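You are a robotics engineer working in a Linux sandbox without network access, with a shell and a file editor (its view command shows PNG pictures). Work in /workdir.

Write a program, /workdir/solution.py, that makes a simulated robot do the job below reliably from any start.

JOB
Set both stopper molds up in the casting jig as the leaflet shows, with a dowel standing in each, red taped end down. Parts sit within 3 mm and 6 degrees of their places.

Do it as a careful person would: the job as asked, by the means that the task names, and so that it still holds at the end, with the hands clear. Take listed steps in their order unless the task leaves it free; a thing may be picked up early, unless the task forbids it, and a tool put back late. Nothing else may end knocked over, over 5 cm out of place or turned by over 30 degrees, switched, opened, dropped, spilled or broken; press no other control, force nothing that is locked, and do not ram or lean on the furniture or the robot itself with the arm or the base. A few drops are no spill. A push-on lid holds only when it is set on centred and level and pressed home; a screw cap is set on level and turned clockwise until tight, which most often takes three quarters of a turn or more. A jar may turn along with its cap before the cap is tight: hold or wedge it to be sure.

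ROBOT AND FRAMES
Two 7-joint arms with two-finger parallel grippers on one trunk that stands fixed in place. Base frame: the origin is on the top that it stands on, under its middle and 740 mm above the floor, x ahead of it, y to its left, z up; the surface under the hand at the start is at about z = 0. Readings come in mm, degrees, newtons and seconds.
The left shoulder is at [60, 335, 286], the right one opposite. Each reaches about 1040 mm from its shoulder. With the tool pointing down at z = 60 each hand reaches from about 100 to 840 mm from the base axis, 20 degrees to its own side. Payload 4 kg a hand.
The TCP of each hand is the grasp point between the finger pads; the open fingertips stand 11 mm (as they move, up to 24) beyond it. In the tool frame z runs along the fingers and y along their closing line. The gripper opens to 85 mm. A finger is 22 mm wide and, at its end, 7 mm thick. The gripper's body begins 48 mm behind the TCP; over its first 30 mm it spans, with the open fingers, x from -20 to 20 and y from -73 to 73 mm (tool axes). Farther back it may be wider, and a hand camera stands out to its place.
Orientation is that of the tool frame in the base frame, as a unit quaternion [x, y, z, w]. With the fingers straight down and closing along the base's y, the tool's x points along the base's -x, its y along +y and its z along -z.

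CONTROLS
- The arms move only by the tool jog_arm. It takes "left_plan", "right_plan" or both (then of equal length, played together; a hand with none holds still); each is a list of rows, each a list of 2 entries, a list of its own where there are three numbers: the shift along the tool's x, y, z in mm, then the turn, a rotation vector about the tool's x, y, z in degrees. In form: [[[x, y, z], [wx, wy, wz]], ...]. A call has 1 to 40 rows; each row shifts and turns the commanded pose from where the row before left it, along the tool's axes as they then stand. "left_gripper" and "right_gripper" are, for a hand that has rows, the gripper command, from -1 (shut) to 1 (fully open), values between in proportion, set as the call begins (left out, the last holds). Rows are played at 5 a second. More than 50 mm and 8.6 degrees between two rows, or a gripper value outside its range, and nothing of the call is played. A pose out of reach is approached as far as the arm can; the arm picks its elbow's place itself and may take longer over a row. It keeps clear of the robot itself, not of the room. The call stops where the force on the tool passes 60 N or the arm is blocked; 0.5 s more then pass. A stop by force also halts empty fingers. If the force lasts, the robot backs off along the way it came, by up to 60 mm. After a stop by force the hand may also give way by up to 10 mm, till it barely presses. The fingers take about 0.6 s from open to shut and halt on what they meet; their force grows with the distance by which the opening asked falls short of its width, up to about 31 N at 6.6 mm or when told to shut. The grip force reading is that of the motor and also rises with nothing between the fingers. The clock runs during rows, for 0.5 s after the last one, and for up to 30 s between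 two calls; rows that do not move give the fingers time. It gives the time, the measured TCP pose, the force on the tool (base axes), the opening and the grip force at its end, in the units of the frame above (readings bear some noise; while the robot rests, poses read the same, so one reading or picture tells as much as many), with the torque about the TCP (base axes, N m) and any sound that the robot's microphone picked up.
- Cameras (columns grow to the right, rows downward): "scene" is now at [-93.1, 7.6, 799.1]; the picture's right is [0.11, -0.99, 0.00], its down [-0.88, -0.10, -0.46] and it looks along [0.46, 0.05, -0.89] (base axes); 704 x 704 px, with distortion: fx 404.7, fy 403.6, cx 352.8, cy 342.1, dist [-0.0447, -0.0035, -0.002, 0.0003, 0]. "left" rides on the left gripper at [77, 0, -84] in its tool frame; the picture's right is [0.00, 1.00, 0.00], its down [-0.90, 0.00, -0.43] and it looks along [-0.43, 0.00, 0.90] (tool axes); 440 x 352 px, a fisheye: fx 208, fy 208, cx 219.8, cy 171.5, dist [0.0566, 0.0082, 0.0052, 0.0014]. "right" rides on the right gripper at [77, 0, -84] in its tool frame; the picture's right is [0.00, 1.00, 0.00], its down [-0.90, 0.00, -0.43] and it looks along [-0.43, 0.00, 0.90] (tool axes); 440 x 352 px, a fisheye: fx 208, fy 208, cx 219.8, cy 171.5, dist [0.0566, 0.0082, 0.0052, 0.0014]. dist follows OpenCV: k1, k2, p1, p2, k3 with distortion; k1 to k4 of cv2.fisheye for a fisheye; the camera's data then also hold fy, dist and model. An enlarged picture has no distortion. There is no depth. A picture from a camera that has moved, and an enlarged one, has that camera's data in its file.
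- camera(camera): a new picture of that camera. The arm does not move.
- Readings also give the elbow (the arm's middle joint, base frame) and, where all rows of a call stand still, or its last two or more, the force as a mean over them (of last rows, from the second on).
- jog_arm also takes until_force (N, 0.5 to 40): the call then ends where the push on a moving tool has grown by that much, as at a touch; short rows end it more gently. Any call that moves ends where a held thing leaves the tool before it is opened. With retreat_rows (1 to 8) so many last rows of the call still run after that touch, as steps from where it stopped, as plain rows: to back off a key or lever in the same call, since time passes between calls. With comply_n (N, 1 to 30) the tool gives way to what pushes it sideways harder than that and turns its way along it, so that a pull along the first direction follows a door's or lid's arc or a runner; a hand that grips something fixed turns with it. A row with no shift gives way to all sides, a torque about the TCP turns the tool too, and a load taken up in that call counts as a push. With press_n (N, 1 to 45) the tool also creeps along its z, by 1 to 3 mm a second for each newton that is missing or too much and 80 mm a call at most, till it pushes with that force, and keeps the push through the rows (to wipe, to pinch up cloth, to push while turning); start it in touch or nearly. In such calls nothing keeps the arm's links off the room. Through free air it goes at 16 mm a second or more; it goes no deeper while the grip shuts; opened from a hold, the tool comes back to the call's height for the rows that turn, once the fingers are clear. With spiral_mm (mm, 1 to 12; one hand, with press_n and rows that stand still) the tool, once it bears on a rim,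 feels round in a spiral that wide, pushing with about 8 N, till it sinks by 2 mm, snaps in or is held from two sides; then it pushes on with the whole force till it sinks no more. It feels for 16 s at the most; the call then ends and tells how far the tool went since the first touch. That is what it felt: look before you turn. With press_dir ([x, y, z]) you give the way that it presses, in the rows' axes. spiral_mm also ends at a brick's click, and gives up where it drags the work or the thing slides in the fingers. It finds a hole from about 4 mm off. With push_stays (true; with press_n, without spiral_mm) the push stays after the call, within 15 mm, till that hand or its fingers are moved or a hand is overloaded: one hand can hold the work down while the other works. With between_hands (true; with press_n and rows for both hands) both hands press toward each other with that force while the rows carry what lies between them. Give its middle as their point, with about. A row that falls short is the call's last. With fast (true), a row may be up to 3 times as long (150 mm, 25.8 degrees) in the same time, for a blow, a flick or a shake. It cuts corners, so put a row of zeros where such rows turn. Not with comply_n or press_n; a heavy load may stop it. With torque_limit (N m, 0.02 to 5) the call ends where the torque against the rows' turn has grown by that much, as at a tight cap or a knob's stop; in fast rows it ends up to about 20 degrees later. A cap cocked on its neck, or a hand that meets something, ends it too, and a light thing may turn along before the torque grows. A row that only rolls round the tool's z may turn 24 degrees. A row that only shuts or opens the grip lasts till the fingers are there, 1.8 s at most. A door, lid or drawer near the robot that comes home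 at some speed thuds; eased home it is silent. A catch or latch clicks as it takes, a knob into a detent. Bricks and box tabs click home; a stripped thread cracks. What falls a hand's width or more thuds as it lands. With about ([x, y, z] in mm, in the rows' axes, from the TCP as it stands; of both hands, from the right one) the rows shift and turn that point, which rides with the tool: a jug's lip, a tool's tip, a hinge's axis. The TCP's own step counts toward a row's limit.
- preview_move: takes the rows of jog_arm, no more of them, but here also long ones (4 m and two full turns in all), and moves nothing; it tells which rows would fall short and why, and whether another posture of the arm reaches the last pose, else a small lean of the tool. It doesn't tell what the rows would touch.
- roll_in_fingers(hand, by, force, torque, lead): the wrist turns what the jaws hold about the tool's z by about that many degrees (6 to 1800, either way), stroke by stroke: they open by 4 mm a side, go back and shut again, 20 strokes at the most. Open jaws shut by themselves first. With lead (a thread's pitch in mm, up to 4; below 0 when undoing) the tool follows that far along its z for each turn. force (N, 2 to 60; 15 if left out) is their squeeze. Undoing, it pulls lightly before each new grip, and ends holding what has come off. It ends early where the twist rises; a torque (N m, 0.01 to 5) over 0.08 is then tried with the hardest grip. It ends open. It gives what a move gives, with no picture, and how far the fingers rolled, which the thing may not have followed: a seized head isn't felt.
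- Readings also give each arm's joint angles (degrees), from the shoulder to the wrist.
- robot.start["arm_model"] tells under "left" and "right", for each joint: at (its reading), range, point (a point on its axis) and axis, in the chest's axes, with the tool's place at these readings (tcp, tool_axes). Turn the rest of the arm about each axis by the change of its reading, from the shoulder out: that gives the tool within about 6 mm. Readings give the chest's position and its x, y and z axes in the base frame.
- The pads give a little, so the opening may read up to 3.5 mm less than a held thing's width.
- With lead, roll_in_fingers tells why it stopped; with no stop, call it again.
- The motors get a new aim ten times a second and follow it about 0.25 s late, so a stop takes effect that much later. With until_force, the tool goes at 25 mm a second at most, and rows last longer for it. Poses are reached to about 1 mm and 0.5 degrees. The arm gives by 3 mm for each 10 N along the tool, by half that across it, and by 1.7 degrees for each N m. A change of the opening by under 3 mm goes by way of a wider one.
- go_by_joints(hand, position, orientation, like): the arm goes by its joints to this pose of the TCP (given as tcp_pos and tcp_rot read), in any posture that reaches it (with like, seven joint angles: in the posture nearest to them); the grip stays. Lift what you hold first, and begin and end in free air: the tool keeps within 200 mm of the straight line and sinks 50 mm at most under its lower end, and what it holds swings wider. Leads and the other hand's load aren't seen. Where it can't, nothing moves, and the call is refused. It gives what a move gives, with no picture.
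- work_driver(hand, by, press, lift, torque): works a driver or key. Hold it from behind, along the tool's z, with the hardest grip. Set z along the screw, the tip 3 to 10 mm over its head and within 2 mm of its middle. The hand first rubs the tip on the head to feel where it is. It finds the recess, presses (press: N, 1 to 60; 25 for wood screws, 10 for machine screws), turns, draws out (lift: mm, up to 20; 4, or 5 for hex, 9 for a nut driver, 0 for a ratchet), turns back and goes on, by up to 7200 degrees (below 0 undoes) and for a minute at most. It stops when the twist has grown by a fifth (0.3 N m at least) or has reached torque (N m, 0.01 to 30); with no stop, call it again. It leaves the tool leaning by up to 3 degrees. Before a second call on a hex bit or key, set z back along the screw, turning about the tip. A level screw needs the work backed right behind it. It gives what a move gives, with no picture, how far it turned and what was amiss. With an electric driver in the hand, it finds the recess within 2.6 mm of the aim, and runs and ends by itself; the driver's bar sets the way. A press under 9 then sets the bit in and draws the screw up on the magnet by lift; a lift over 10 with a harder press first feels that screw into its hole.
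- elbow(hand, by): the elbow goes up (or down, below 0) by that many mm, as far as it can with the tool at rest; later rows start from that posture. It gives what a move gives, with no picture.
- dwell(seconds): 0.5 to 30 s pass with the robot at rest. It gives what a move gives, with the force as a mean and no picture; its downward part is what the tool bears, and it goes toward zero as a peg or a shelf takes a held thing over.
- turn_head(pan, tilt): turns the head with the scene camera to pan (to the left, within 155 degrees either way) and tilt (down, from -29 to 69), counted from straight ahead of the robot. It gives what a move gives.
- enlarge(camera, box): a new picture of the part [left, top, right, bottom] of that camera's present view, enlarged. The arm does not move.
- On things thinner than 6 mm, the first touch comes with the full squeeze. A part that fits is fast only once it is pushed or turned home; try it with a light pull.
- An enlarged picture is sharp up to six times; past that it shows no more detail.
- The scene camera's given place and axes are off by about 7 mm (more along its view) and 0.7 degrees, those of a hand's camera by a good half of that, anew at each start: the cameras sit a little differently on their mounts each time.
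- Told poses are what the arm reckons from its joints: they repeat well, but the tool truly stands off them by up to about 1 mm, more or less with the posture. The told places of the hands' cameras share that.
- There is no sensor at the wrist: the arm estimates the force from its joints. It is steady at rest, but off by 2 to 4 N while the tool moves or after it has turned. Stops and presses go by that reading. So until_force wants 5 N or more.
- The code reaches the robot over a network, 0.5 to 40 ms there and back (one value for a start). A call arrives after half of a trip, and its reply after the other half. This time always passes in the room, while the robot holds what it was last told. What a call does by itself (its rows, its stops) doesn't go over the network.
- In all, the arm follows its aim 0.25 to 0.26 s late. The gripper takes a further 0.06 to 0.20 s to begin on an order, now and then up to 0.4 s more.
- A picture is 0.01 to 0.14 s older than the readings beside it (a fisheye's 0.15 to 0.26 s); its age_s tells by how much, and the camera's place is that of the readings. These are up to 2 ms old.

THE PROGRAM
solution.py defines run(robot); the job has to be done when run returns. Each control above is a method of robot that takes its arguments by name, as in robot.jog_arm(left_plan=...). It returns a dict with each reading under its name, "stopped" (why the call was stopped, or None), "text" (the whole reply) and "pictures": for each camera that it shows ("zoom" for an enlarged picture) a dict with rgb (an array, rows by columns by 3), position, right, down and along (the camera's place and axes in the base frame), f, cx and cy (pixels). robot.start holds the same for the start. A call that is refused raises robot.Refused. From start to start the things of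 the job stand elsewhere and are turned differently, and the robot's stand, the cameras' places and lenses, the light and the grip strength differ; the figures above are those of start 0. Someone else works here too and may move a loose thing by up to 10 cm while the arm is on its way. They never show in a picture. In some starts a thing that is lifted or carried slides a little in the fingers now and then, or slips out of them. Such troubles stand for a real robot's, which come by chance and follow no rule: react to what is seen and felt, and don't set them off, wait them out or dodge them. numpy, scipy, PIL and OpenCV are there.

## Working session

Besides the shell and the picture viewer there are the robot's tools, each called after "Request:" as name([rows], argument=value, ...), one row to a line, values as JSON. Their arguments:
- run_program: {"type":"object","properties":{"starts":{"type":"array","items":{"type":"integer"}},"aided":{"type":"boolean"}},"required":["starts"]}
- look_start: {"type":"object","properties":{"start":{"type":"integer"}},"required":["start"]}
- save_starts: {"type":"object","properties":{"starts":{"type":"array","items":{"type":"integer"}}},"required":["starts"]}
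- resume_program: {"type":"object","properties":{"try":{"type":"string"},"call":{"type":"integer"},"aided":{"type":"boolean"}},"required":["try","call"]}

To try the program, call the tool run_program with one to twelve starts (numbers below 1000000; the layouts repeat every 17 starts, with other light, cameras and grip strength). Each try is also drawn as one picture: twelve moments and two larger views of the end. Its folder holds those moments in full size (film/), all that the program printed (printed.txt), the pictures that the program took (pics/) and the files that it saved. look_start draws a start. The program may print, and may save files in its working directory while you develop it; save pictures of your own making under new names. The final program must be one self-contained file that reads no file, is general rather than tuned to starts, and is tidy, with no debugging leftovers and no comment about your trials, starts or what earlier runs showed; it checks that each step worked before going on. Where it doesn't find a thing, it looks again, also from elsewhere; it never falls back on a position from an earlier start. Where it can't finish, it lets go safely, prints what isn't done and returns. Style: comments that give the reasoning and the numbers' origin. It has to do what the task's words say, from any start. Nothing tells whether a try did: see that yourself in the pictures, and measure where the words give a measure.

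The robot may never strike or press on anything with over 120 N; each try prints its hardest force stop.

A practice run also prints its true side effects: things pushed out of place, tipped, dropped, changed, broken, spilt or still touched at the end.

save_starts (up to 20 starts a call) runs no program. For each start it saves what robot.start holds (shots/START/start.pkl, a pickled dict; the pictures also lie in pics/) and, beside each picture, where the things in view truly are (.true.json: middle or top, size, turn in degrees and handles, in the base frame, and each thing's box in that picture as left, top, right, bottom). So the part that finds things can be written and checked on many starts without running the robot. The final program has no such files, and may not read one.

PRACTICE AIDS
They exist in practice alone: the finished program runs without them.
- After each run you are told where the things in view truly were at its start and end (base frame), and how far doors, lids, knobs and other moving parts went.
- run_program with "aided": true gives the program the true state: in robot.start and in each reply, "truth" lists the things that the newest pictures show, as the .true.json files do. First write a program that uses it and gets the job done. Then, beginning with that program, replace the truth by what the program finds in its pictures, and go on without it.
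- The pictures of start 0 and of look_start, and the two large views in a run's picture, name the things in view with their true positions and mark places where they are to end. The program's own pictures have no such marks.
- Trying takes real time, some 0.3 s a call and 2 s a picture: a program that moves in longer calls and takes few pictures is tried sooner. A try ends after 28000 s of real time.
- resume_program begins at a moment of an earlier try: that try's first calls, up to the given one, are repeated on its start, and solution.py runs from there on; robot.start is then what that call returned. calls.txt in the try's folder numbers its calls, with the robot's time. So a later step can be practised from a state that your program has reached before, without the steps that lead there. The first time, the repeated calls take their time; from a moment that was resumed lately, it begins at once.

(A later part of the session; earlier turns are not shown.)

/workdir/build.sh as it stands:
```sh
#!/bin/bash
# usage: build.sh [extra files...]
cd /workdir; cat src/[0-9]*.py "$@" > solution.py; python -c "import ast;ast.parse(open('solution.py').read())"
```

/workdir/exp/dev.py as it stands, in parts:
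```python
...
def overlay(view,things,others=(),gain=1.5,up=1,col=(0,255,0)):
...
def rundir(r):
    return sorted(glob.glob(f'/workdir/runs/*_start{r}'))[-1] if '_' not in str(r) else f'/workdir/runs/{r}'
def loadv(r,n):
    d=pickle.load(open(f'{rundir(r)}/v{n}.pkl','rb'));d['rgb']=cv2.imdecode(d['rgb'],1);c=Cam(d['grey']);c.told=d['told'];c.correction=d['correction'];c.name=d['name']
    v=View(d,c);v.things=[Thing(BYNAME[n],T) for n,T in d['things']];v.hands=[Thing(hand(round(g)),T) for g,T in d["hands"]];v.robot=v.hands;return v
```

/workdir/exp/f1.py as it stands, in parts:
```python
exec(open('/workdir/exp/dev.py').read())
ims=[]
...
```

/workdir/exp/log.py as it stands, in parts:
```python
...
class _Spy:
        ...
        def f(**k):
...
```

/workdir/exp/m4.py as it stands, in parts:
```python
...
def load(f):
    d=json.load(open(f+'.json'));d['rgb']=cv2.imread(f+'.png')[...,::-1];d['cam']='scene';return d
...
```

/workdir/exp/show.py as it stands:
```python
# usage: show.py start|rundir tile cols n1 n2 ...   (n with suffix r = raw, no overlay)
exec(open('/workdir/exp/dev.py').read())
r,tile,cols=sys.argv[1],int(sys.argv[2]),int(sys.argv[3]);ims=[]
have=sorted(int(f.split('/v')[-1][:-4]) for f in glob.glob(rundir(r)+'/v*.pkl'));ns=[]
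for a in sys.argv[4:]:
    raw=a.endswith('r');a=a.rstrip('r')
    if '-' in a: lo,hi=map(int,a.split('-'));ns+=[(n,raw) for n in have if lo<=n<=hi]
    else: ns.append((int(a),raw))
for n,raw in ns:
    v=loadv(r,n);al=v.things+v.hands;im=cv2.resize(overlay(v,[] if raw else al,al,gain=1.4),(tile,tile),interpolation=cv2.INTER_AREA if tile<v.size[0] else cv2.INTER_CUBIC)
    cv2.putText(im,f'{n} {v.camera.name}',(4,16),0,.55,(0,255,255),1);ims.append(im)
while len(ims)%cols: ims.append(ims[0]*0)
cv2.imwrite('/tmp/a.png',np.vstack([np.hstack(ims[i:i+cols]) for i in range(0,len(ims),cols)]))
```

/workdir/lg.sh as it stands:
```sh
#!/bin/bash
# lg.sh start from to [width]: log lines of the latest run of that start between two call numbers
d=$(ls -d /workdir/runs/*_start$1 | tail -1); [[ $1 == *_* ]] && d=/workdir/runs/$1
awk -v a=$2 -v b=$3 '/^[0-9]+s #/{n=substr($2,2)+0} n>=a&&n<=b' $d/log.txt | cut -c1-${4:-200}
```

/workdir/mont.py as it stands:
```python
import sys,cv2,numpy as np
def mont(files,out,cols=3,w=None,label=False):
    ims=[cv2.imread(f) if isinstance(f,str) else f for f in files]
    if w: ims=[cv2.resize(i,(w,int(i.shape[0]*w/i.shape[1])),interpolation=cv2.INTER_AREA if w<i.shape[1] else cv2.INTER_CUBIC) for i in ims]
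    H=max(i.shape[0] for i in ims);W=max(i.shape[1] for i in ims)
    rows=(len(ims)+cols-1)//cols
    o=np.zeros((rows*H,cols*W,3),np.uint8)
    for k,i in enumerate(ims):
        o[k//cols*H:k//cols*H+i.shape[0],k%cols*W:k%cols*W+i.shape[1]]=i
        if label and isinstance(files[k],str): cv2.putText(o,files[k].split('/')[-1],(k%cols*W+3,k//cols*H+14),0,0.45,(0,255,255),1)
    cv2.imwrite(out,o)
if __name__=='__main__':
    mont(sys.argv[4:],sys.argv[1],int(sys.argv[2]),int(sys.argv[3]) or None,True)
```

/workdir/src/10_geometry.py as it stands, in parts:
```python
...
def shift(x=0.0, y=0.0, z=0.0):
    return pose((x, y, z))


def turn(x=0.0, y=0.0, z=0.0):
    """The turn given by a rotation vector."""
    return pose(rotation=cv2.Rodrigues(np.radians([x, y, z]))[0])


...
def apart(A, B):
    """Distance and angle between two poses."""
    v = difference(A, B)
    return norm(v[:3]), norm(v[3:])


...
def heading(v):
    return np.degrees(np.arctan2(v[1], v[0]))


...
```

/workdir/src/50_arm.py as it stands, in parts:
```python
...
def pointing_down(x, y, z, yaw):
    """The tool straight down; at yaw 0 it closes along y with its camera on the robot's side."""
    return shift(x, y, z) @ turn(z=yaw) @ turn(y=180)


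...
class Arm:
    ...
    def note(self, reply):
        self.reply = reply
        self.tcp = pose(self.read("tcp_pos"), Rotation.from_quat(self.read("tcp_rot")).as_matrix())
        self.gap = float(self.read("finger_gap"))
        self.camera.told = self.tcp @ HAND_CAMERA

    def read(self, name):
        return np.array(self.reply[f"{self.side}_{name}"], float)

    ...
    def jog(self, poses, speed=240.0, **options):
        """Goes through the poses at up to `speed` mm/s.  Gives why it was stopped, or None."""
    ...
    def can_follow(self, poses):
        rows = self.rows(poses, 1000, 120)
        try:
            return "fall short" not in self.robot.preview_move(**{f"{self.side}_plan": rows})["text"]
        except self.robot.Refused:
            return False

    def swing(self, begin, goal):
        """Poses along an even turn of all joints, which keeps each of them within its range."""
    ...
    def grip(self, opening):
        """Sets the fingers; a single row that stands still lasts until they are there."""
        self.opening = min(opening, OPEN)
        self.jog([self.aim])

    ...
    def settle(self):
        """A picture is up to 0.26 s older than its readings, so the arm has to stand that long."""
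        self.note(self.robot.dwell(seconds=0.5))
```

```bash
cd /workdir; ./lg.sh 6 191 310 190 | grep -v "in_hand\|steered\|look_at\|hold changed\|lowered\|release\|! [iap]\|> travel\|inspect\|None" | head -12; python exp/show.py 6 400 3 115r 119r 123r;  cp /tmp/a.png /tmp/a0.png; ls runs/013_start4/v2[34]*.pkl | xargs -n1 basename | tr '\n' ' '; python exp/show.py 4 400 3 232 239 240; python -c "
import cv2,numpy as np
cv2.imwrite('/tmp/a.png',np.vstack([cv2.imread('/tmp/a0.png'),cv2.imread('/tmp/a.png')]))"; ./lg.sh 4 215 262 170
```

```text
301s #202 > pick Plan(right <mold half [444.1 68.2 23.0] yaw -73.8 up [-0 0 1]> tcp [441.1 67.3 41.8] lean 0/0 cam -164/-0 w 50 gc 0.0 open 70 cost 0.9)
316s #207 review -> True (0.1)
327s #216 pick -> True (1.0)
327s #216 > insert right rear mold half <mold half [345.2 -68.2 33.0] yaw 89.9 up [0 0 1]>
354s #238 in place? <mold half [346.1 -67.7 33.3] yaw 89.9 up [0 0 1]> q0.90 f0.90 e175 [1.09 0.15]
354s #238 > attempt left front mold half
354s #238 > search mold half
354s #239 preview right hand would fall short: row 8, 9 (row 8: joint 1 at its end (1 is at the shoulder); short by 42.0 mm and 2.0 degrees; another posture of the arm reaches the last pose)
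354s #240 preview right hand would fall short: row 8, 9 (row 8: joint 1 at its end (1 is at the shoulder); short by 56.0 mm and 2.0 degrees; another posture of the arm reaches the last pose)
354s #241 preview right hand would fall short: row 8, 9 (row 8: joint 1 at its end (1 is at the shoulder); short by 42.0 mm and 2.0 degrees; another posture of the arm reaches the last pose)
354s #242 preview right hand would fall short: row 8, 9 (row 8: joint 1 at its end (1 is at the shoulder); short by 47.0 mm and 2.0 degrees; another posture of the arm reaches the last pose)
354s #243 preview right hand would fall short: row 8, 9 (row 8: joint 1 at its end (1 is at the shoulder); short by 64.0 mm and 2.0 degrees; another posture of the arm reaches the last pose)
v232.pkl v233.pkl v239.pkl v240.pkl v243.pkl v244.pkl v245.pkl v249.pkl 297s #219 in_hand -> <collar [335.5 -20.5 101.9] yaw -90.2 up [-0 0 1]> q0.99 f0.96 e584 (3.5)
297s #219 hold changed [-0.15 -0.6 0.11 -0.3 0.01 0.07]
304s #223 in_hand -> <collar [335.7 -20.2 71.0] yaw -89.7 up [-0 0 1]> q1.00 f0.99 e569 (3.4)
304s #223 hold changed [0.08 0.11 -0.19 -0.02 -0.07 -0.01]
312s #229 steered 5 [0.49 0.57 -36.8 -0.08 0.22 -0.23]
314s #230 lowered -4 True [-0.18 0.57 -30.4 0.16 0.14 -0.15] [46.0 36.0 -8 104.0 8 40.0 -149.0]
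314s #233 in_hand -> <collar [335.2 -19.37 64.0] yaw -89.7 up [-0 0 1]> q0.99 f0.99 e489 (3.4)
314s #233 hold changed [0.13 -0.11 0.39 0.18 0.06 -0.13]
337s #234 spiral [-1.17 -0.82 0.71 0.02 -0.12 0.21]
338s #235 lowered -4 True [-1.37 -0.92 0.71 0.02 -0.12 0.05] [48.0 39.0 -5 106.0 6 35.0 -146.0]
338s #235 > release
341s #237 release -> <collar [336.4 -18.81 33.3] yaw -90.0 up [0 -0 1]> (0.0)
342s #240 in place? <collar [337.4 -18.76 37.6] yaw -90.0 up [0 0.14 0.99]> q0.77 f0.88 e307 [4.44 8.32]
342s #240 > attempt collar
342s #240 > search collar
342s #240 > travel T([230.0 640.0 400.0] cam -30 lean 0)
350s #243 review -> True (0.1)
350s #244 > inspect collar [334.8 -18.62 25.0]
350s #245 > travel T([341.9 -11.55 235.0] cam 45 lean 0)
357s #249 > travel T([327.7 -11.55 235.0] cam 135 lean 0)
362s #253 find_anyhow -> None (7.1)
362s #253 > inspect collar [237.8 -442.3 25.0]
362s #253 > travel T([230.0 -640.0 400.0] cam 30 lean 0)
375s #256 > travel T([244.9 -435.2 235.0] cam 45 lean 0)
379s #260 > travel T([227.8 -442.3 235.0] cam 180 lean 0)Traceback (most recent call last):
  File "/workdir/exp/show.py", line 10, in <module>
    v=loadv(r,n);al=v.things+v.hands;im=cv2.resize(overlay(v,[] if raw else al,al,gain=1.4),(tile,tile),interpolation=cv2.INTER_AREA if tile<v.size[0] else cv2.INTER_CUBIC)
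  File "<string>", line 32, in loadv
FileNotFoundError: [Errno 2] No such file or directory: '/workdir/runs/013_start6/v119.pkl'
```

```bash
cd /workdir; cat > exp/show.py <<'E'
# usage: show.py tile cols start:n start:n-m n ...   (suffix r = raw, no overlay; the start carries over)
exec(open('/workdir/exp/dev.py').read())
tile,cols=int(sys.argv[1]),int(sys.argv[2]);ims=[];ns=[]
for a in sys.argv[3:]:
    if ':' in a: r,a=a.split(':')
    have=sorted(int(f.split('/v')[-1][:-4]) for f in glob.glob(rundir(r)+'/v*.pkl'))
    raw=a.endswith('r');a=a.rstrip('r')
    if '-' in a: lo,hi=map(int,a.split('-'));ns+=[(r,n,raw) for n in have if lo<=n<=hi]
    else: ns.append((r,min(have,key=lambda n:abs(n-int(a))),raw))
for r,n,raw in ns:
    v=loadv(r,n);al=v.things+v.hands;im=cv2.resize(overlay(v,[] if raw else al,al,gain=1.4),(tile,tile),interpolation=cv2.INTER_AREA if tile<v.size[0] else cv2.INTER_CUBIC)
    cv2.putText(im,f'{r}:{n} {v.camera.name}',(4,16),0,.55,(0,255,255),1);ims.append(im)
while len(ims)%cols: ims.append(ims[0]*0)
cv2.imwrite('/tmp/a.png',np.vstack([np.hstack(ims[i:i+cols]) for i in range(0,len(ims),cols)]))
E
python exp/show.py 360 3 6:116r 120r 124r 4:239r 240r 249r
```

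```text
(no output)
```

View /tmp/a.png

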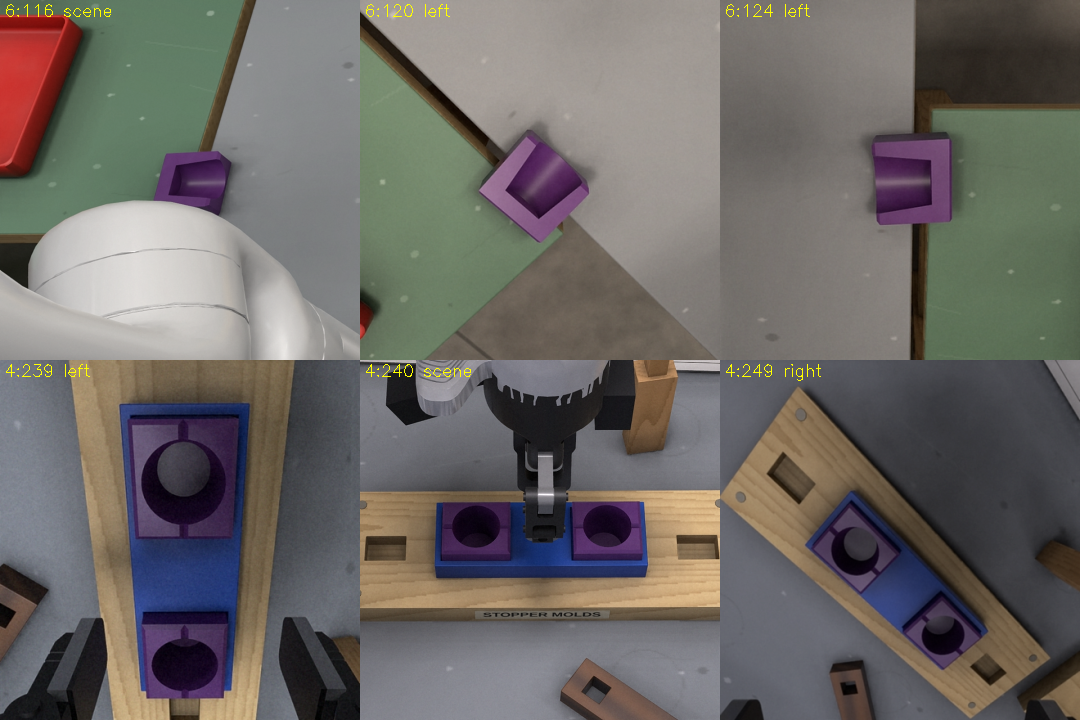

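```bash
cd /workdir; sed -n '104,110p' runs/013_start6/calls.txt | cut -c1-150; sed -n '105,109p' runs/013_start6/calls.log | cut -c1-120
cat > exp/grip.py <<'E'

def run(robot):
    arms=[]; robot.start.setdefault('arm_model',None)
    import pickle
    s0=pickle.load(open('/workdir/shots/6/start.pkl','rb'))
    for k in ('arm_model','pictures'): robot.start[k]=s0[k]
    a=Arm(robot,'right',arms); a.opening=70
    a.grip(49.8-SQUEEZE); print(a.gap,a.read('grasp_force'))
    print(a.jog([shift(z=40)@a.aim],40),a.gap)
    goal=pointing_down(348.6,-68.3,98.6,180); b=shift(z=98.6-a.aim[2,3])@a.aim
    print(a.jog([b]+a.swing(b,goal),160),a.gap,a.tcp[:3,3])
    a.settle(); a.settle()
    r=robot.camera(camera='scene'); T=r['truth']['things'] if isinstance(r['truth'],dict) else r['truth']
    print([(t['centre'],t['tilt']) for t in T if t['name']=='mold half'])
SQUEEZE=3.0
E
./build.sh exp/grip.py
```

```text
104 127.3 s dwell
105 127.3 s enlarge
106 129.3 s jog_arm
107 131.0 s jog_arm
108 131.3 s preview_move
109 133.8 s jog_arm
110 134.9 s jog_arm
105 enlarge {'camera': 'right', 'box': [156, 165, 293, 268]} 2.92 times; it has an f, cx and cy of its own
106 jog_arm {'right_plan': 1, 'right_gripper': -1.0} time_s: 129.3 | left_tcp_pos: [231.0, 640.8, 399.6] | left_tcp_rot:
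107 jog_arm {'right_plan': 6, 'right_gripper': -1.0} time_s: 131.0 | left_tcp_pos: [231.0, 640.8, 399.6] | left_tcp_rot:
108 preview_move {'right_plan': 9} every row is in reach
109 jog_arm {'right_plan': 24, 'right_gripper': -1.0} time_s: 133.8 | left_tcp_pos: [231.1, 640.7, 399.6] | left_tcp_rot
```

Request:
resume_program(try="013_start6", call=104, aided=true)

```text
start 6: the program ran to its end; ended at 137 s after 6 calls; force stops 0; side effects: jig half4 is still touched; picture: runs/014_start6/film.png
truly, at the start (base frame, mm): mold half middle [211.0, 139.0, 23.0], turned -6.0 degrees; mold half middle [93.0, 208.0, 23.0], turned 26.0 degrees; mold half middle [444.0, 68.0, 23.0], turned -74.0 degrees; mold half middle [302.0, 184.0, 23.0], turned -118.0 degrees; mold collar middle [424.0, 264.0, 10.0], turned -64.0 degrees; upright middle [240.0, -297.0, 62.0], turned 99.0 degrees; taped dowel middle [350.0, -235.0, 89.0], turned -90.0 degrees; upright middle [530.0, -275.0, 62.0], turned -41.0 degrees; taped dowel middle [350.0, -315.0, 89.0], turned -90.0 degrees; bridge bar middle [168.0, -45.0, 10.0], turned -124.0 degrees; leaflet middle [603.0, 51.0, 133.0], turned -92.0 degrees; brass post middle [392.0, -440.0, 93.0], turned -90.0 degrees; long stem middle [392.0, -480.0, 55.0], turned -90.0 degrees; short stem middle [348.0, -460.0, 35.0], turned -90.0 degrees; long stem middle [392.0, -520.0, 55.0], turned -90.0 degrees; short stem middle [348.0, -500.0, 35.0], turned -90.0 degrees
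truly, at the end (base frame, mm): mold half middle [211.0, 139.0, 23.0], turned -6.0 degrees; mold half middle [346.0, 26.0, 36.0], turned 90.0 degrees; mold half middle [444.0, 68.0, 23.0], turned -74.0 degrees; mold half middle [357.0, -68.0, 77.0], turned 90.0 degrees; mold collar middle [424.0, 264.0, 10.0], turned -64.0 degrees; upright middle [240.0, -297.0, 62.0], turned 99.0 degrees; taped dowel middle [350.0, -235.0, 89.0], turned -90.0 degrees; upright middle [530.0, -275.0, 62.0], turned -41.0 degrees; taped dowel middle [350.0, -315.0, 89.0], turned -90.0 degrees; bridge bar middle [168.0, -45.0, 10.0], turned -124.0 degrees; leaflet middle [603.0, 51.0, 133.0], turned -92.0 degrees; brass post middle [392.0, -440.0, 93.0], turned -90.0 degrees; short stem middle [348.0, -460.0, 35.0], turned -90.0 degrees; raindrop middle [243.0, -450.0, 18.0], turned -90.0 degrees; red scrap tray middle [330.0, 730.0, 13.0], turned -90.0 degrees; long stem middle [392.0, -480.0, 55.0], turned -90.0 degrees
50.0 9.1
None 50.0
None 50.0 [348.1 -68.3 100.4]
[([211.0, 139.0, 23.0], 0), ([346.0, 26.0, 36.0], 7), ([444.0, 68.0, 23.0], 0), ([357.0, -68.0, 77.0], 64)]
```

```bash
cd /workdir; sed -i 's/^SQUEEZE=.*/SQUEEZE=4.5/' exp/grip.py; ./build.sh exp/grip.py
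```

```text
(no output)
```

Request:
resume_program(try="013_start6", call=104, aided=true)

```text
start 6: the program ran to its end; ended at 137 s after 6 calls; force stops 0; side effects: jig half4 is still touched; picture: runs/015_start6/film.png
truly, at the start (base frame, mm): mold half middle [211.0, 139.0, 23.0], turned -6.0 degrees; mold half middle [93.0, 208.0, 23.0], turned 26.0 degrees; mold half middle [444.0, 68.0, 23.0], turned -74.0 degrees; mold half middle [302.0, 184.0, 23.0], turned -118.0 degrees; mold collar middle [424.0, 264.0, 10.0], turned -64.0 degrees; upright middle [240.0, -297.0, 62.0], turned 99.0 degrees; taped dowel middle [350.0, -235.0, 89.0], turned -90.0 degrees; upright middle [530.0, -275.0, 62.0], turned -41.0 degrees; taped dowel middle [350.0, -315.0, 89.0], turned -90.0 degrees; bridge bar middle [168.0, -45.0, 10.0], turned -124.0 degrees; leaflet middle [603.0, 51.0, 133.0], turned -92.0 degrees; brass post middle [392.0, -440.0, 93.0], turned -90.0 degrees; long stem middle [392.0, -480.0, 55.0], turned -90.0 degrees; short stem middle [348.0, -460.0, 35.0], turned -90.0 degrees; long stem middle [392.0, -520.0, 55.0], turned -90.0 degrees; short stem middle [348.0, -500.0, 35.0], turned -90.0 degrees
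truly, at the end (base frame, mm): mold half middle [211.0, 139.0, 23.0], turned -6.0 degrees; mold half middle [346.0, 26.0, 36.0], turned 90.0 degrees; mold half middle [444.0, 68.0, 23.0], turned -74.0 degrees; mold half middle [350.0, -68.0, 76.0], turned 90.0 degrees; mold collar middle [424.0, 264.0, 10.0], turned -64.0 degrees; upright middle [240.0, -297.0, 62.0], turned 99.0 degrees; taped dowel middle [350.0, -235.0, 89.0], turned -90.0 degrees; upright middle [530.0, -275.0, 62.0], turned -41.0 degrees; taped dowel middle [350.0, -315.0, 89.0], turned -90.0 degrees; bridge bar middle [168.0, -45.0, 10.0], turned -124.0 degrees; leaflet middle [603.0, 51.0, 133.0], turned -92.0 degrees; brass post middle [392.0, -440.0, 93.0], turned -90.0 degrees; short stem middle [348.0, -460.0, 35.0], turned -90.0 degrees; raindrop middle [243.0, -450.0, 18.0], turned -90.0 degrees; red scrap tray middle [330.0, 730.0, 13.0], turned -90.0 degrees; long stem middle [392.0, -480.0, 55.0], turned -90.0 degrees
50.0 13.8
None 50.0
None 50.0 [347.8 -68.7  99.7]
[([211.0, 139.0, 23.0], 0), ([346.0, 26.0, 36.0], 6), ([444.0, 68.0, 23.0], 0), ([350.0, -68.0, 76.0], 31)]
```

```bash
cd /workdir; sed -i 's/^SQUEEZE=.*/SQUEEZE=49.8/' exp/grip.py; ./build.sh exp/grip.py
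```

```text
(no output)
```

Request:
resume_program(try="013_start6", call=104, aided=true)

```text
start 6: the program ran to its end; ended at 138 s after 6 calls; force stops 0; side effects: jig half4 is still touched; picture: runs/016_start6/film.png
truly, at the start (base frame, mm): mold half middle [211.0, 139.0, 23.0], turned -6.0 degrees; mold half middle [93.0, 208.0, 23.0], turned 26.0 degrees; mold half middle [444.0, 68.0, 23.0], turned -74.0 degrees; mold half middle [302.0, 184.0, 23.0], turned -118.0 degrees; mold collar middle [424.0, 264.0, 10.0], turned -64.0 degrees; upright middle [240.0, -297.0, 62.0], turned 99.0 degrees; taped dowel middle [350.0, -235.0, 89.0], turned -90.0 degrees; upright middle [530.0, -275.0, 62.0], turned -41.0 degrees; taped dowel middle [350.0, -315.0, 89.0], turned -90.0 degrees; bridge bar middle [168.0, -45.0, 10.0], turned -124.0 degrees; leaflet middle [603.0, 51.0, 133.0], turned -92.0 degrees; brass post middle [392.0, -440.0, 93.0], turned -90.0 degrees; long stem middle [392.0, -480.0, 55.0], turned -90.0 degrees; short stem middle [348.0, -460.0, 35.0], turned -90.0 degrees; long stem middle [392.0, -520.0, 55.0], turned -90.0 degrees; short stem middle [348.0, -500.0, 35.0], turned -90.0 degrees
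truly, at the end (base frame, mm): mold half middle [211.0, 139.0, 23.0], turned -6.0 degrees; mold half middle [346.0, 26.0, 36.0], turned 90.0 degrees; mold half middle [444.0, 68.0, 23.0], turned -74.0 degrees; mold half middle [348.0, -68.0, 76.0], turned 90.0 degrees; mold collar middle [424.0, 264.0, 10.0], turned -64.0 degrees; upright middle [240.0, -297.0, 62.0], turned 99.0 degrees; taped dowel middle [350.0, -235.0, 89.0], turned -90.0 degrees; upright middle [530.0, -275.0, 62.0], turned -41.0 degrees; taped dowel middle [350.0, -315.0, 89.0], turned -90.0 degrees; bridge bar middle [168.0, -45.0, 10.0], turned -124.0 degrees; leaflet middle [603.0, 51.0, 133.0], turned -92.0 degrees; brass post middle [392.0, -440.0, 93.0], turned -90.0 degrees; short stem middle [348.0, -460.0, 35.0], turned -90.0 degrees; raindrop middle [243.0, -450.0, 18.0], turned -90.0 degrees; red scrap tray middle [330.0, 730.0, 13.0], turned -90.0 degrees; long stem middle [392.0, -480.0, 55.0], turned -90.0 degrees
50.0 23.5
None 50.0
None 50.0 [347.6 -68.2  99.9]
[([211.0, 139.0, 23.0], 0), ([346.0, 26.0, 36.0], 7), ([444.0, 68.0, 23.0], 0), ([348.0, -68.0, 76.0], 21)]
```

```bash
cd /workdir
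cat > exp/grip.py <<'E'

def run(robot):
    arms=[]
    import pickle
    s0=pickle.load(open('/workdir/shots/6/start.pkl','rb'))
    for k in ('arm_model','pictures'): robot.start[k]=s0[k]
    a=Arm(robot,'right',arms); a.opening=60
    def p(w): print(w,a.reply['time_s'],a.read('joint angles').round(),a.read('elbow')[2],a.tcp[:3,3].round(1),a.reply['stopped'])
    p('start'); a.jog([shift(z=100)@a.aim]); p('up')
    for k in range(2):
        a.note(robot.elbow(hand='right',by=200)); p('elbow')
    print(a.reply['text'][-150:])
    b=shift(z=400-a.aim[2,3])@a.aim; r=[b]+a.swing(b,a.rest); print(a.can_follow(r)); a.jog(r); p('rest')
    a.note(robot.elbow(hand='right',by=200)); p('elbow')
E
./build.sh exp/grip.py
```

```text
(no output)
```

Request:
resume_program(try="013_start6", call=236)

```text
start 6: the program ran to its end; ended at 298 s after 6 calls; force stops 0; side effects: jig half4 on the floor; picture: runs/017_start6/film.png
truly, at the start (base frame, mm): mold half middle [211.0, 139.0, 23.0], turned -6.0 degrees; mold half middle [93.0, 208.0, 23.0], turned 26.0 degrees; mold half middle [444.0, 68.0, 23.0], turned -74.0 degrees; mold half middle [302.0, 184.0, 23.0], turned -118.0 degrees; mold collar middle [424.0, 264.0, 10.0], turned -64.0 degrees; upright middle [240.0, -297.0, 62.0], turned 99.0 degrees; taped dowel middle [350.0, -235.0, 89.0], turned -90.0 degrees; upright middle [530.0, -275.0, 62.0], turned -41.0 degrees; taped dowel middle [350.0, -315.0, 89.0], turned -90.0 degrees; bridge bar middle [168.0, -45.0, 10.0], turned -124.0 degrees; leaflet middle [603.0, 51.0, 133.0], turned -92.0 degrees; brass post middle [392.0, -440.0, 93.0], turned -90.0 degrees; long stem middle [392.0, -480.0, 55.0], turned -90.0 degrees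; short stem middle [348.0, -460.0, 35.0], turned -90.0 degrees; long stem middle [392.0, -520.0, 55.0], turned -90.0 degrees; short stem middle [348.0, -500.0, 35.0], turned -90.0 degrees
truly, at the end (base frame, mm): mold half middle [211.0, 139.0, 23.0], turned -6.0 degrees; mold half middle [346.0, 29.0, 33.0], turned 90.0 degrees; mold half middle [444.0, 68.0, 23.0], turned -74.0 degrees; mold half middle [-679.0, -1430.0, -729.0], turned -128.0 degrees; mold collar middle [424.0, 264.0, 10.0], turned -64.0 degrees; upright middle [240.0, -297.0, 62.0], turned 99.0 degrees; taped dowel middle [350.0, -235.0, 89.0], turned -90.0 degrees; upright middle [530.0, -275.0, 62.0], turned -41.0 degrees; taped dowel middle [350.0, -315.0, 89.0], turned -90.0 degrees; bridge bar middle [168.0, -45.0, 10.0], turned -124.0 degrees; brass post middle [392.0, -440.0, 93.0], turned -90.0 degrees; leaflet middle [603.0, 51.0, 133.0], turned -92.0 degrees; long stem middle [392.0, -480.0, 55.0], turned -90.0 degrees; short stem middle [348.0, -460.0, 35.0], turned -90.0 degrees; long stem middle [392.0, -520.0, 55.0], turned -90.0 degrees; brass post middle [392.0, -560.0, 93.0], turned -90.0 degrees
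start 294.4 [  44.   72.  117.   79.  -79.  118. -176.] 410.0 [ 579.7 -238.9  246.7] None
up 295.1 [  44.   70.  116.   78.  -78.  118. -176.] 423.0 [ 578.8 -239.6  257.7] None
elbow 295.9 [  44.   70.  116.   78.  -78.  118. -176.] 423.0 [ 578.8 -239.8  257.9] None
elbow 296.7 [  44.   70.  116.   78.  -78.  118. -176.] 423.0 [ 578.8 -239.8  257.9] None
 as the arm can: row 1
chest position: [-0.2, 0.1, 285.8]
chest axes: [[1.0, 0.0, 0.0], [0.0, 1.0, 0.0], [0.0, 0.0, 1.0]]
head pan, tilt: [-0.1, 61.9]
False
rest 297.4 [  44.   69.  116.   77.  -77.  118. -175.] 431.0 [ 577.  -240.8  268.8] None
elbow 298.2 [  44.   69.  116.   77.  -77.  118. -175.] 431.0 [ 577.1 -240.7  268.4] None
```

```bash
cd /workdir; cat > exp/grip.py <<'E'

def run(robot):
    def halves(r):
        T=r['truth']['things'] if isinstance(r['truth'],dict) else r['truth']
        return [t for t in T if t['name']=='mold half']
    arms=[]; a=Arm(robot,'left',arms); b=Arm(robot,'right',arms)
    b.jog([shift(-100,-200,100)@b.aim])
    h=min(halves(robot.start),key=lambda t:norm(np.array(t['centre'][:2])-[400,200]))
    T=min((shift(*h['centre'][:2])@turn(z=h['yaw'])@shift(0,-3,42)@turn(z=k)@turn(y=180) for k in (90,-90)),key=lambda T:apart(T,a.aim)[1])
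    a.opening=70; a.jog([shift(z=200)@T,shift(z=60)@T]); a.jog([T],60)
    a.grip(49.8-SQUEEZE); f=a.read('grasp_force')
    s=a.jog([shift(z=40)@a.aim],40); P=shift(z=15)@a.aim
    for k in range(14):
        if s: break
        s=a.jog([shift(-60*(k%2==0),-60*(k%2==0))@P@turn(z=30*(k%2==0))],50)
    at=a.tcp.copy(); t=a.reply['time_s']; a.settle(); a.settle(); a.settle()
    print('force',f,'k',k,t,s and s[-70:-45],at[:3,3].round(),'cam',round(heading(at[:3,0])),'from',h['centre'])
    if ELBOW:
        a=b
        def p(w): print(w,a.reply['time_s'],a.read('joint angles').round(),a.read('elbow')[2],a.tcp[:3,3].round(1),a.reply['stopped'])
        p('before')
        for k in range(2): a.note(robot.elbow(hand='right',by=200)); p('elbow')
SQUEEZE=3.0; ELBOW=1
E
./build.sh exp/grip.py
```

```text
(no output)
```

Request:
run_program(starts=[0,6], aided=true)

```text
start 0: the program ran to its end; ended at 46 s after 24 calls; force stops 0; side effects: jig half2 is still touched; picture: runs/018_start0/film.png
truly, at the start (base frame, mm): mold half middle [184.0, 180.0, 23.0], turned -45.0 degrees; mold half middle [455.0, 284.0, 23.0], turned -117.0 degrees; mold half middle [449.0, 10.0, 23.0], turned -157.0 degrees; mold half middle [239.0, 415.0, 23.0], turned -42.0 degrees; mold collar middle [381.0, 279.0, 10.0], turned 92.0 degrees; upright middle [302.0, -271.0, 62.0], turned 99.0 degrees; taped dowel middle [350.0, -235.0, 89.0], turned -90.0 degrees; upright middle [460.0, -89.0, 62.0], turned 3.0 degrees; taped dowel middle [350.0, -315.0, 89.0], turned -90.0 degrees; bridge bar middle [156.0, -32.0, 10.0], turned 57.0 degrees; leaflet middle [604.0, -20.0, 133.0], turned -90.0 degrees; brass post middle [392.0, -440.0, 93.0], turned -90.0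 degrees; long stem middle [392.0, -480.0, 55.0], turned -90.0 degrees; short stem middle [348.0, -460.0, 35.0], turned -90.0 degrees; long stem middle [392.0, -520.0, 55.0], turned -90.0 degrees; brass post middle [392.0, -560.0, 93.0], turned -90.0 degrees
truly, at the end (base frame, mm): mold half middle [184.0, 180.0, 23.0], turned -45.0 degrees; mold half middle [454.0, 284.0, 79.0], turned -117.0 degrees; mold half middle [449.0, 10.0, 23.0], turned -157.0 degrees; mold half middle [239.0, 415.0, 23.0], turned -42.0 degrees; mold collar middle [381.0, 279.0, 10.0], turned 92.0 degrees; upright middle [302.0, -271.0, 62.0], turned 99.0 degrees; taped dowel middle [350.0, -235.0, 89.0], turned -90.0 degrees; upright middle [460.0, -89.0, 62.0], turned 3.0 degrees; taped dowel middle [350.0, -315.0, 89.0], turned -90.0 degrees; bridge bar middle [156.0, -32.0, 10.0], turned 57.0 degrees; brass post middle [392.0, -440.0, 93.0], turned -90.0 degrees; brass post middle [392.0, -560.0, 93.0], turned -90.0 degrees; leaflet middle [604.0, -20.0, 133.0], turned -90.0 degrees; long stem middle [392.0, -480.0, 55.0], turned -90.0 degrees; long stem middle [392.0, -520.0, 55.0], turned -90.0 degrees; short stem middle [348.0, -460.0, 35.0], turned -90.0 degrees
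force 12.5 k 13 41.5 None [452. 285.  97.] cam 153 from [455.0, 284.0, 23.0]
before 2.0 [-74.  18. -80.  85.  18.  92. 176.] 688.0 [ 396.6 -419.9  391.1] None
elbow 45.5 [-74.  18. -80.  85.  18.  92. 175.] 688.3 [ 396.6 -419.9  391.1] None
elbow 46.4 [-74.  18. -80.  85.  18.  92. 175.] 688.3 [ 396.6 -419.9  391.1] None

start 6: the program ran to its end; ended at 21 s after 13 calls; force stops 0; side effects: none; picture: runs/018_start6/film.png
truly, at the start (base frame, mm): mold half middle [211.0, 139.0, 23.0], turned -6.0 degrees; mold half middle [93.0, 208.0, 23.0], turned 26.0 degrees; mold half middle [444.0, 68.0, 23.0], turned -74.0 degrees; mold half middle [302.0, 184.0, 23.0], turned -118.0 degrees; mold collar middle [424.0, 264.0, 10.0], turned -64.0 degrees; upright middle [240.0, -297.0, 62.0], turned 99.0 degrees; taped dowel middle [350.0, -235.0, 89.0], turned -90.0 degrees; upright middle [530.0, -275.0, 62.0], turned -41.0 degrees; taped dowel middle [350.0, -315.0, 89.0], turned -90.0 degrees; bridge bar middle [168.0, -45.0, 10.0], turned -124.0 degrees; leaflet middle [603.0, 51.0, 133.0], turned -92.0 degrees; brass post middle [392.0, -440.0, 93.0], turned -90.0 degrees; long stem middle [392.0, -480.0, 55.0], turned -90.0 degrees; short stem middle [348.0, -460.0, 35.0], turned -90.0 degrees; long stem middle [392.0, -520.0, 55.0], turned -90.0 degrees; short stem middle [348.0, -500.0, 35.0], turned -90.0 degrees
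truly, at the end (base frame, mm): mold half middle [211.0, 139.0, 23.0], turned -6.0 degrees; mold half middle [93.0, 208.0, 23.0], turned 26.0 degrees; mold half middle [444.0, 68.0, 23.0], turned -74.0 degrees; mold half middle [276.0, 160.0, 23.0], turned -132.0 degrees; mold collar middle [424.0, 264.0, 10.0], turned -64.0 degrees; upright middle [240.0, -297.0, 62.0], turned 99.0 degrees; taped dowel middle [350.0, -235.0, 89.0], turned -90.0 degrees; upright middle [530.0, -275.0, 62.0], turned -41.0 degrees; taped dowel middle [350.0, -315.0, 89.0], turned -90.0 degrees; bridge bar middle [168.0, -45.0, 10.0], turned -124.0 degrees; leaflet middle [603.0, 51.0, 133.0], turned -92.0 degrees; brass post middle [392.0, -440.0, 93.0], turned -90.0 degrees; brass post middle [392.0, -560.0, 93.0], turned -90.0 degrees; long stem middle [392.0, -480.0, 55.0], turned -90.0 degrees; long stem middle [392.0, -520.0, 55.0], turned -90.0 degrees; short stem middle [348.0, -460.0, 35.0], turned -90.0 degrees
force 8.8 k 3 15.6 e held thing left the too [251. 137.  98.] cam 128 from [302.0, 184.0, 23.0]
before 2.1 [ -96.   27. -119.   87.   24.  105.  161.] 663.9 [ 309.2 -407.7  439.3] None
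elbow 19.7 [-105.   21. -117.   87.   19.  102.  170.] 680.0 [ 309.6 -407.6  439.2] None
elbow 20.7 [-111.   18. -117.   87.   16.  101.  175.] 688.0 [ 309.5 -407.5  439.2] None
```

```bash
cd /workdir; sed -i 's/^SQUEEZE=.*/SQUEEZE=49.8; ELBOW=0/' exp/grip.py; ./build.sh exp/grip.py
```

```text
(no output)
```

Request:
run_program(starts=[6], aided=true)

```text
start 6: the program ran to its end; ended at 44 s after 22 calls; force stops 0; side effects: jig half4 is still touched; picture: runs/019_start6/film.png
truly, at the start (base frame, mm): mold half middle [211.0, 139.0, 23.0], turned -6.0 degrees; mold half middle [93.0, 208.0, 23.0], turned 26.0 degrees; mold half middle [444.0, 68.0, 23.0], turned -74.0 degrees; mold half middle [302.0, 184.0, 23.0], turned -118.0 degrees; mold collar middle [424.0, 264.0, 10.0], turned -64.0 degrees; upright middle [240.0, -297.0, 62.0], turned 99.0 degrees; taped dowel middle [350.0, -235.0, 89.0], turned -90.0 degrees; upright middle [530.0, -275.0, 62.0], turned -41.0 degrees; taped dowel middle [350.0, -315.0, 89.0], turned -90.0 degrees; bridge bar middle [168.0, -45.0, 10.0], turned -124.0 degrees; leaflet middle [603.0, 51.0, 133.0], turned -92.0 degrees; brass post middle [392.0, -440.0, 93.0], turned -90.0 degrees; long stem middle [392.0, -480.0, 55.0], turned -90.0 degrees; short stem middle [348.0, -460.0, 35.0], turned -90.0 degrees; long stem middle [392.0, -520.0, 55.0], turned -90.0 degrees; short stem middle [348.0, -500.0, 35.0], turned -90.0 degrees
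truly, at the end (base frame, mm): mold half middle [211.0, 139.0, 23.0], turned -6.0 degrees; mold half middle [93.0, 208.0, 23.0], turned 26.0 degrees; mold half middle [444.0, 68.0, 23.0], turned -74.0 degrees; mold half middle [302.0, 184.0, 74.0], turned -118.0 degrees; mold collar middle [424.0, 264.0, 10.0], turned -64.0 degrees; upright middle [240.0, -297.0, 62.0], turned 99.0 degrees; taped dowel middle [350.0, -235.0, 89.0], turned -90.0 degrees; upright middle [530.0, -275.0, 62.0], turned -41.0 degrees; taped dowel middle [350.0, -315.0, 89.0], turned -90.0 degrees; bridge bar middle [168.0, -45.0, 10.0], turned -124.0 degrees; leaflet middle [603.0, 51.0, 133.0], turned -92.0 degrees; brass post middle [392.0, -440.0, 93.0], turned -90.0 degrees; brass post middle [392.0, -560.0, 93.0], turned -90.0 degrees; long stem middle [392.0, -480.0, 55.0], turned -90.0 degrees; long stem middle [392.0, -520.0, 55.0], turned -90.0 degrees; short stem middle [348.0, -460.0, 35.0], turned -90.0 degrees
force 23.7 k 13 41.2 None [300. 186.  97.] cam 152 from [302.0, 184.0, 23.0]
```

```bash
cd /workdir; cat > exp/grip.py <<'E'

def run(robot):
    def halves(r):
        T=r['truth']['things'] if isinstance(r['truth'],dict) else r['truth']
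        return [t for t in T if t['name']=='mold half']
    arms=[]; a=Arm(robot,'left',arms); b=Arm(robot,'right',arms)
    b.jog([shift(-100,-200,100)@b.aim])
    for h in sorted(halves(robot.start),key=lambda t:norm(np.array(t['centre'][:2])-[400,200]))[:2][::-1]:
        T=min((shift(*h['centre'][:2])@turn(z=h['yaw'])@shift(0,-3,42)@turn(z=k)@turn(y=180) for k in (90,-90)),key=lambda T:T[0,0])
        a.opening=70; a.jog([shift(z=200)@T,shift(z=60)@T]); a.jog([T],60)
        a.grip(49.8-SQUEEZE); f=a.read('grasp_force')
        s=a.jog([shift(z=40)@a.aim],40); P=shift(z=15)@a.aim
        for k in range(8):
            if s: break
            s=a.jog([shift(0,60*(k%2==0))@P],50)
        at=a.tcp.copy(); t=a.reply['time_s']; a.settle(); a.settle(); a.settle()
        print('force',f,'k',k,t,s and s[-70:-45],at[:3,3].round(),'cam',round(heading(at[:3,0])),'from',h['centre'])
        if s: break
        a.jog([T],40); a.grip(70); a.jog([shift(z=200)@T])
SQUEEZE=4.0
E
./build.sh exp/grip.py
```

```text
(no output)
```

Request:
run_program(starts=[0,6], aided=true)

```text
start 0: the program ran to its end; ended at 63 s after 37 calls; force stops 0; side effects: none; picture: runs/020_start0/film.png
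truly, at the start (base frame, mm): mold half middle [184.0, 180.0, 23.0], turned -45.0 degrees; mold half middle [455.0, 284.0, 23.0], turned -117.0 degrees; mold half middle [449.0, 10.0, 23.0], turned -157.0 degrees; mold half middle [239.0, 415.0, 23.0], turned -42.0 degrees; mold collar middle [381.0, 279.0, 10.0], turned 92.0 degrees; upright middle [302.0, -271.0, 62.0], turned 99.0 degrees; taped dowel middle [350.0, -235.0, 89.0], turned -90.0 degrees; upright middle [460.0, -89.0, 62.0], turned 3.0 degrees; taped dowel middle [350.0, -315.0, 89.0], turned -90.0 degrees; bridge bar middle [156.0, -32.0, 10.0], turned 57.0 degrees; leaflet middle [604.0, -20.0, 133.0], turned -90.0 degrees; brass post middle [392.0, -440.0, 93.0], turned -90.0 degrees; long stem middle [392.0, -480.0, 55.0], turned -90.0 degrees; short stem middle [348.0, -460.0, 35.0], turned -90.0 degrees; long stem middle [392.0, -520.0, 55.0], turned -90.0 degrees; brass post middle [392.0, -560.0, 93.0], turned -90.0 degrees
truly, at the end (base frame, mm): mold half middle [184.0, 180.0, 23.0], turned -45.0 degrees; mold half middle [455.0, 284.0, 23.0], turned -117.0 degrees; mold half middle [449.0, 10.0, 23.0], turned -157.0 degrees; mold half middle [239.0, 415.0, 23.0], turned -42.0 degrees; mold collar middle [381.0, 279.0, 10.0], turned 92.0 degrees; upright middle [302.0, -271.0, 62.0], turned 99.0 degrees; taped dowel middle [350.0, -235.0, 89.0], turned -90.0 degrees; upright middle [460.0, -89.0, 62.0], turned 3.0 degrees; taped dowel middle [350.0, -315.0, 89.0], turned -90.0 degrees; bridge bar middle [156.0, -32.0, 10.0], turned 57.0 degrees; brass post middle [392.0, -440.0, 93.0], turned -90.0 degrees; brass post middle [392.0, -560.0, 93.0], turned -90.0 degrees; long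 stem middle [392.0, -480.0, 55.0], turned -90.0 degrees; long stem middle [392.0, -520.0, 55.0], turned -90.0 degrees; short stem middle [348.0, -460.0, 35.0], turned -90.0 degrees; short stem middle [348.0, -500.0, 35.0], turned -90.0 degrees
force 15.3 k 7 25.1 None [448.  13.  96.] cam 113 from [449.0, 10.0, 23.0]
force 15.5 k 7 55.3 None [452. 286.  96.] cam 153 from [455.0, 284.0, 23.0]

start 6: the program ran to its end; ended at 61 s after 37 calls; force stops 0; side effects: none; picture: runs/020_start6/film.png
truly, at the start (base frame, mm): mold half middle [211.0, 139.0, 23.0], turned -6.0 degrees; mold half middle [93.0, 208.0, 23.0], turned 26.0 degrees; mold half middle [444.0, 68.0, 23.0], turned -74.0 degrees; mold half middle [302.0, 184.0, 23.0], turned -118.0 degrees; mold collar middle [424.0, 264.0, 10.0], turned -64.0 degrees; upright middle [240.0, -297.0, 62.0], turned 99.0 degrees; taped dowel middle [350.0, -235.0, 89.0], turned -90.0 degrees; upright middle [530.0, -275.0, 62.0], turned -41.0 degrees; taped dowel middle [350.0, -315.0, 89.0], turned -90.0 degrees; bridge bar middle [168.0, -45.0, 10.0], turned -124.0 degrees; leaflet middle [603.0, 51.0, 133.0], turned -92.0 degrees; brass post middle [392.0, -440.0, 93.0], turned -90.0 degrees; long stem middle [392.0, -480.0, 55.0], turned -90.0 degrees; short stem middle [348.0, -460.0, 35.0], turned -90.0 degrees; long stem middle [392.0, -520.0, 55.0], turned -90.0 degrees; short stem middle [348.0, -500.0, 35.0], turned -90.0 degrees
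truly, at the end (base frame, mm): mold half middle [211.0, 139.0, 23.0], turned -6.0 degrees; mold half middle [93.0, 208.0, 23.0], turned 26.0 degrees; mold half middle [445.0, 68.0, 23.0], turned -74.0 degrees; mold half middle [302.0, 184.0, 23.0], turned -118.0 degrees; mold collar middle [424.0, 264.0, 10.0], turned -64.0 degrees; upright middle [240.0, -297.0, 62.0], turned 99.0 degrees; taped dowel middle [350.0, -235.0, 89.0], turned -90.0 degrees; upright middle [530.0, -275.0, 62.0], turned -41.0 degrees; taped dowel middle [350.0, -315.0, 89.0], turned -90.0 degrees; bridge bar middle [168.0, -45.0, 10.0], turned -124.0 degrees; brass post middle [392.0, -440.0, 93.0], turned -90.0 degrees; leaflet middle [603.0, 51.0, 133.0], turned -92.0 degrees; brass post middle [392.0, -560.0, 93.0], turned -90.0 degrees; long stem middle [392.0, -480.0, 55.0], turned -90.0 degrees; long stem middle [392.0, -520.0, 55.0], turned -90.0 degrees; short stem middle [348.0, -460.0, 35.0], turned -90.0 degrees
force 13.5 k 7 23.8 None [442.  67.  97.] cam -164 from [444.0, 68.0, 23.0]
force 13.3 k 7 53.5 None [299. 186.  96.] cam 152 from [302.0, 184.0, 23.0]
```

```bash
cd /workdir; python exp/show.py 520 2 013_start6:7r 013_start4:54r
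```

```text
(no output)
```

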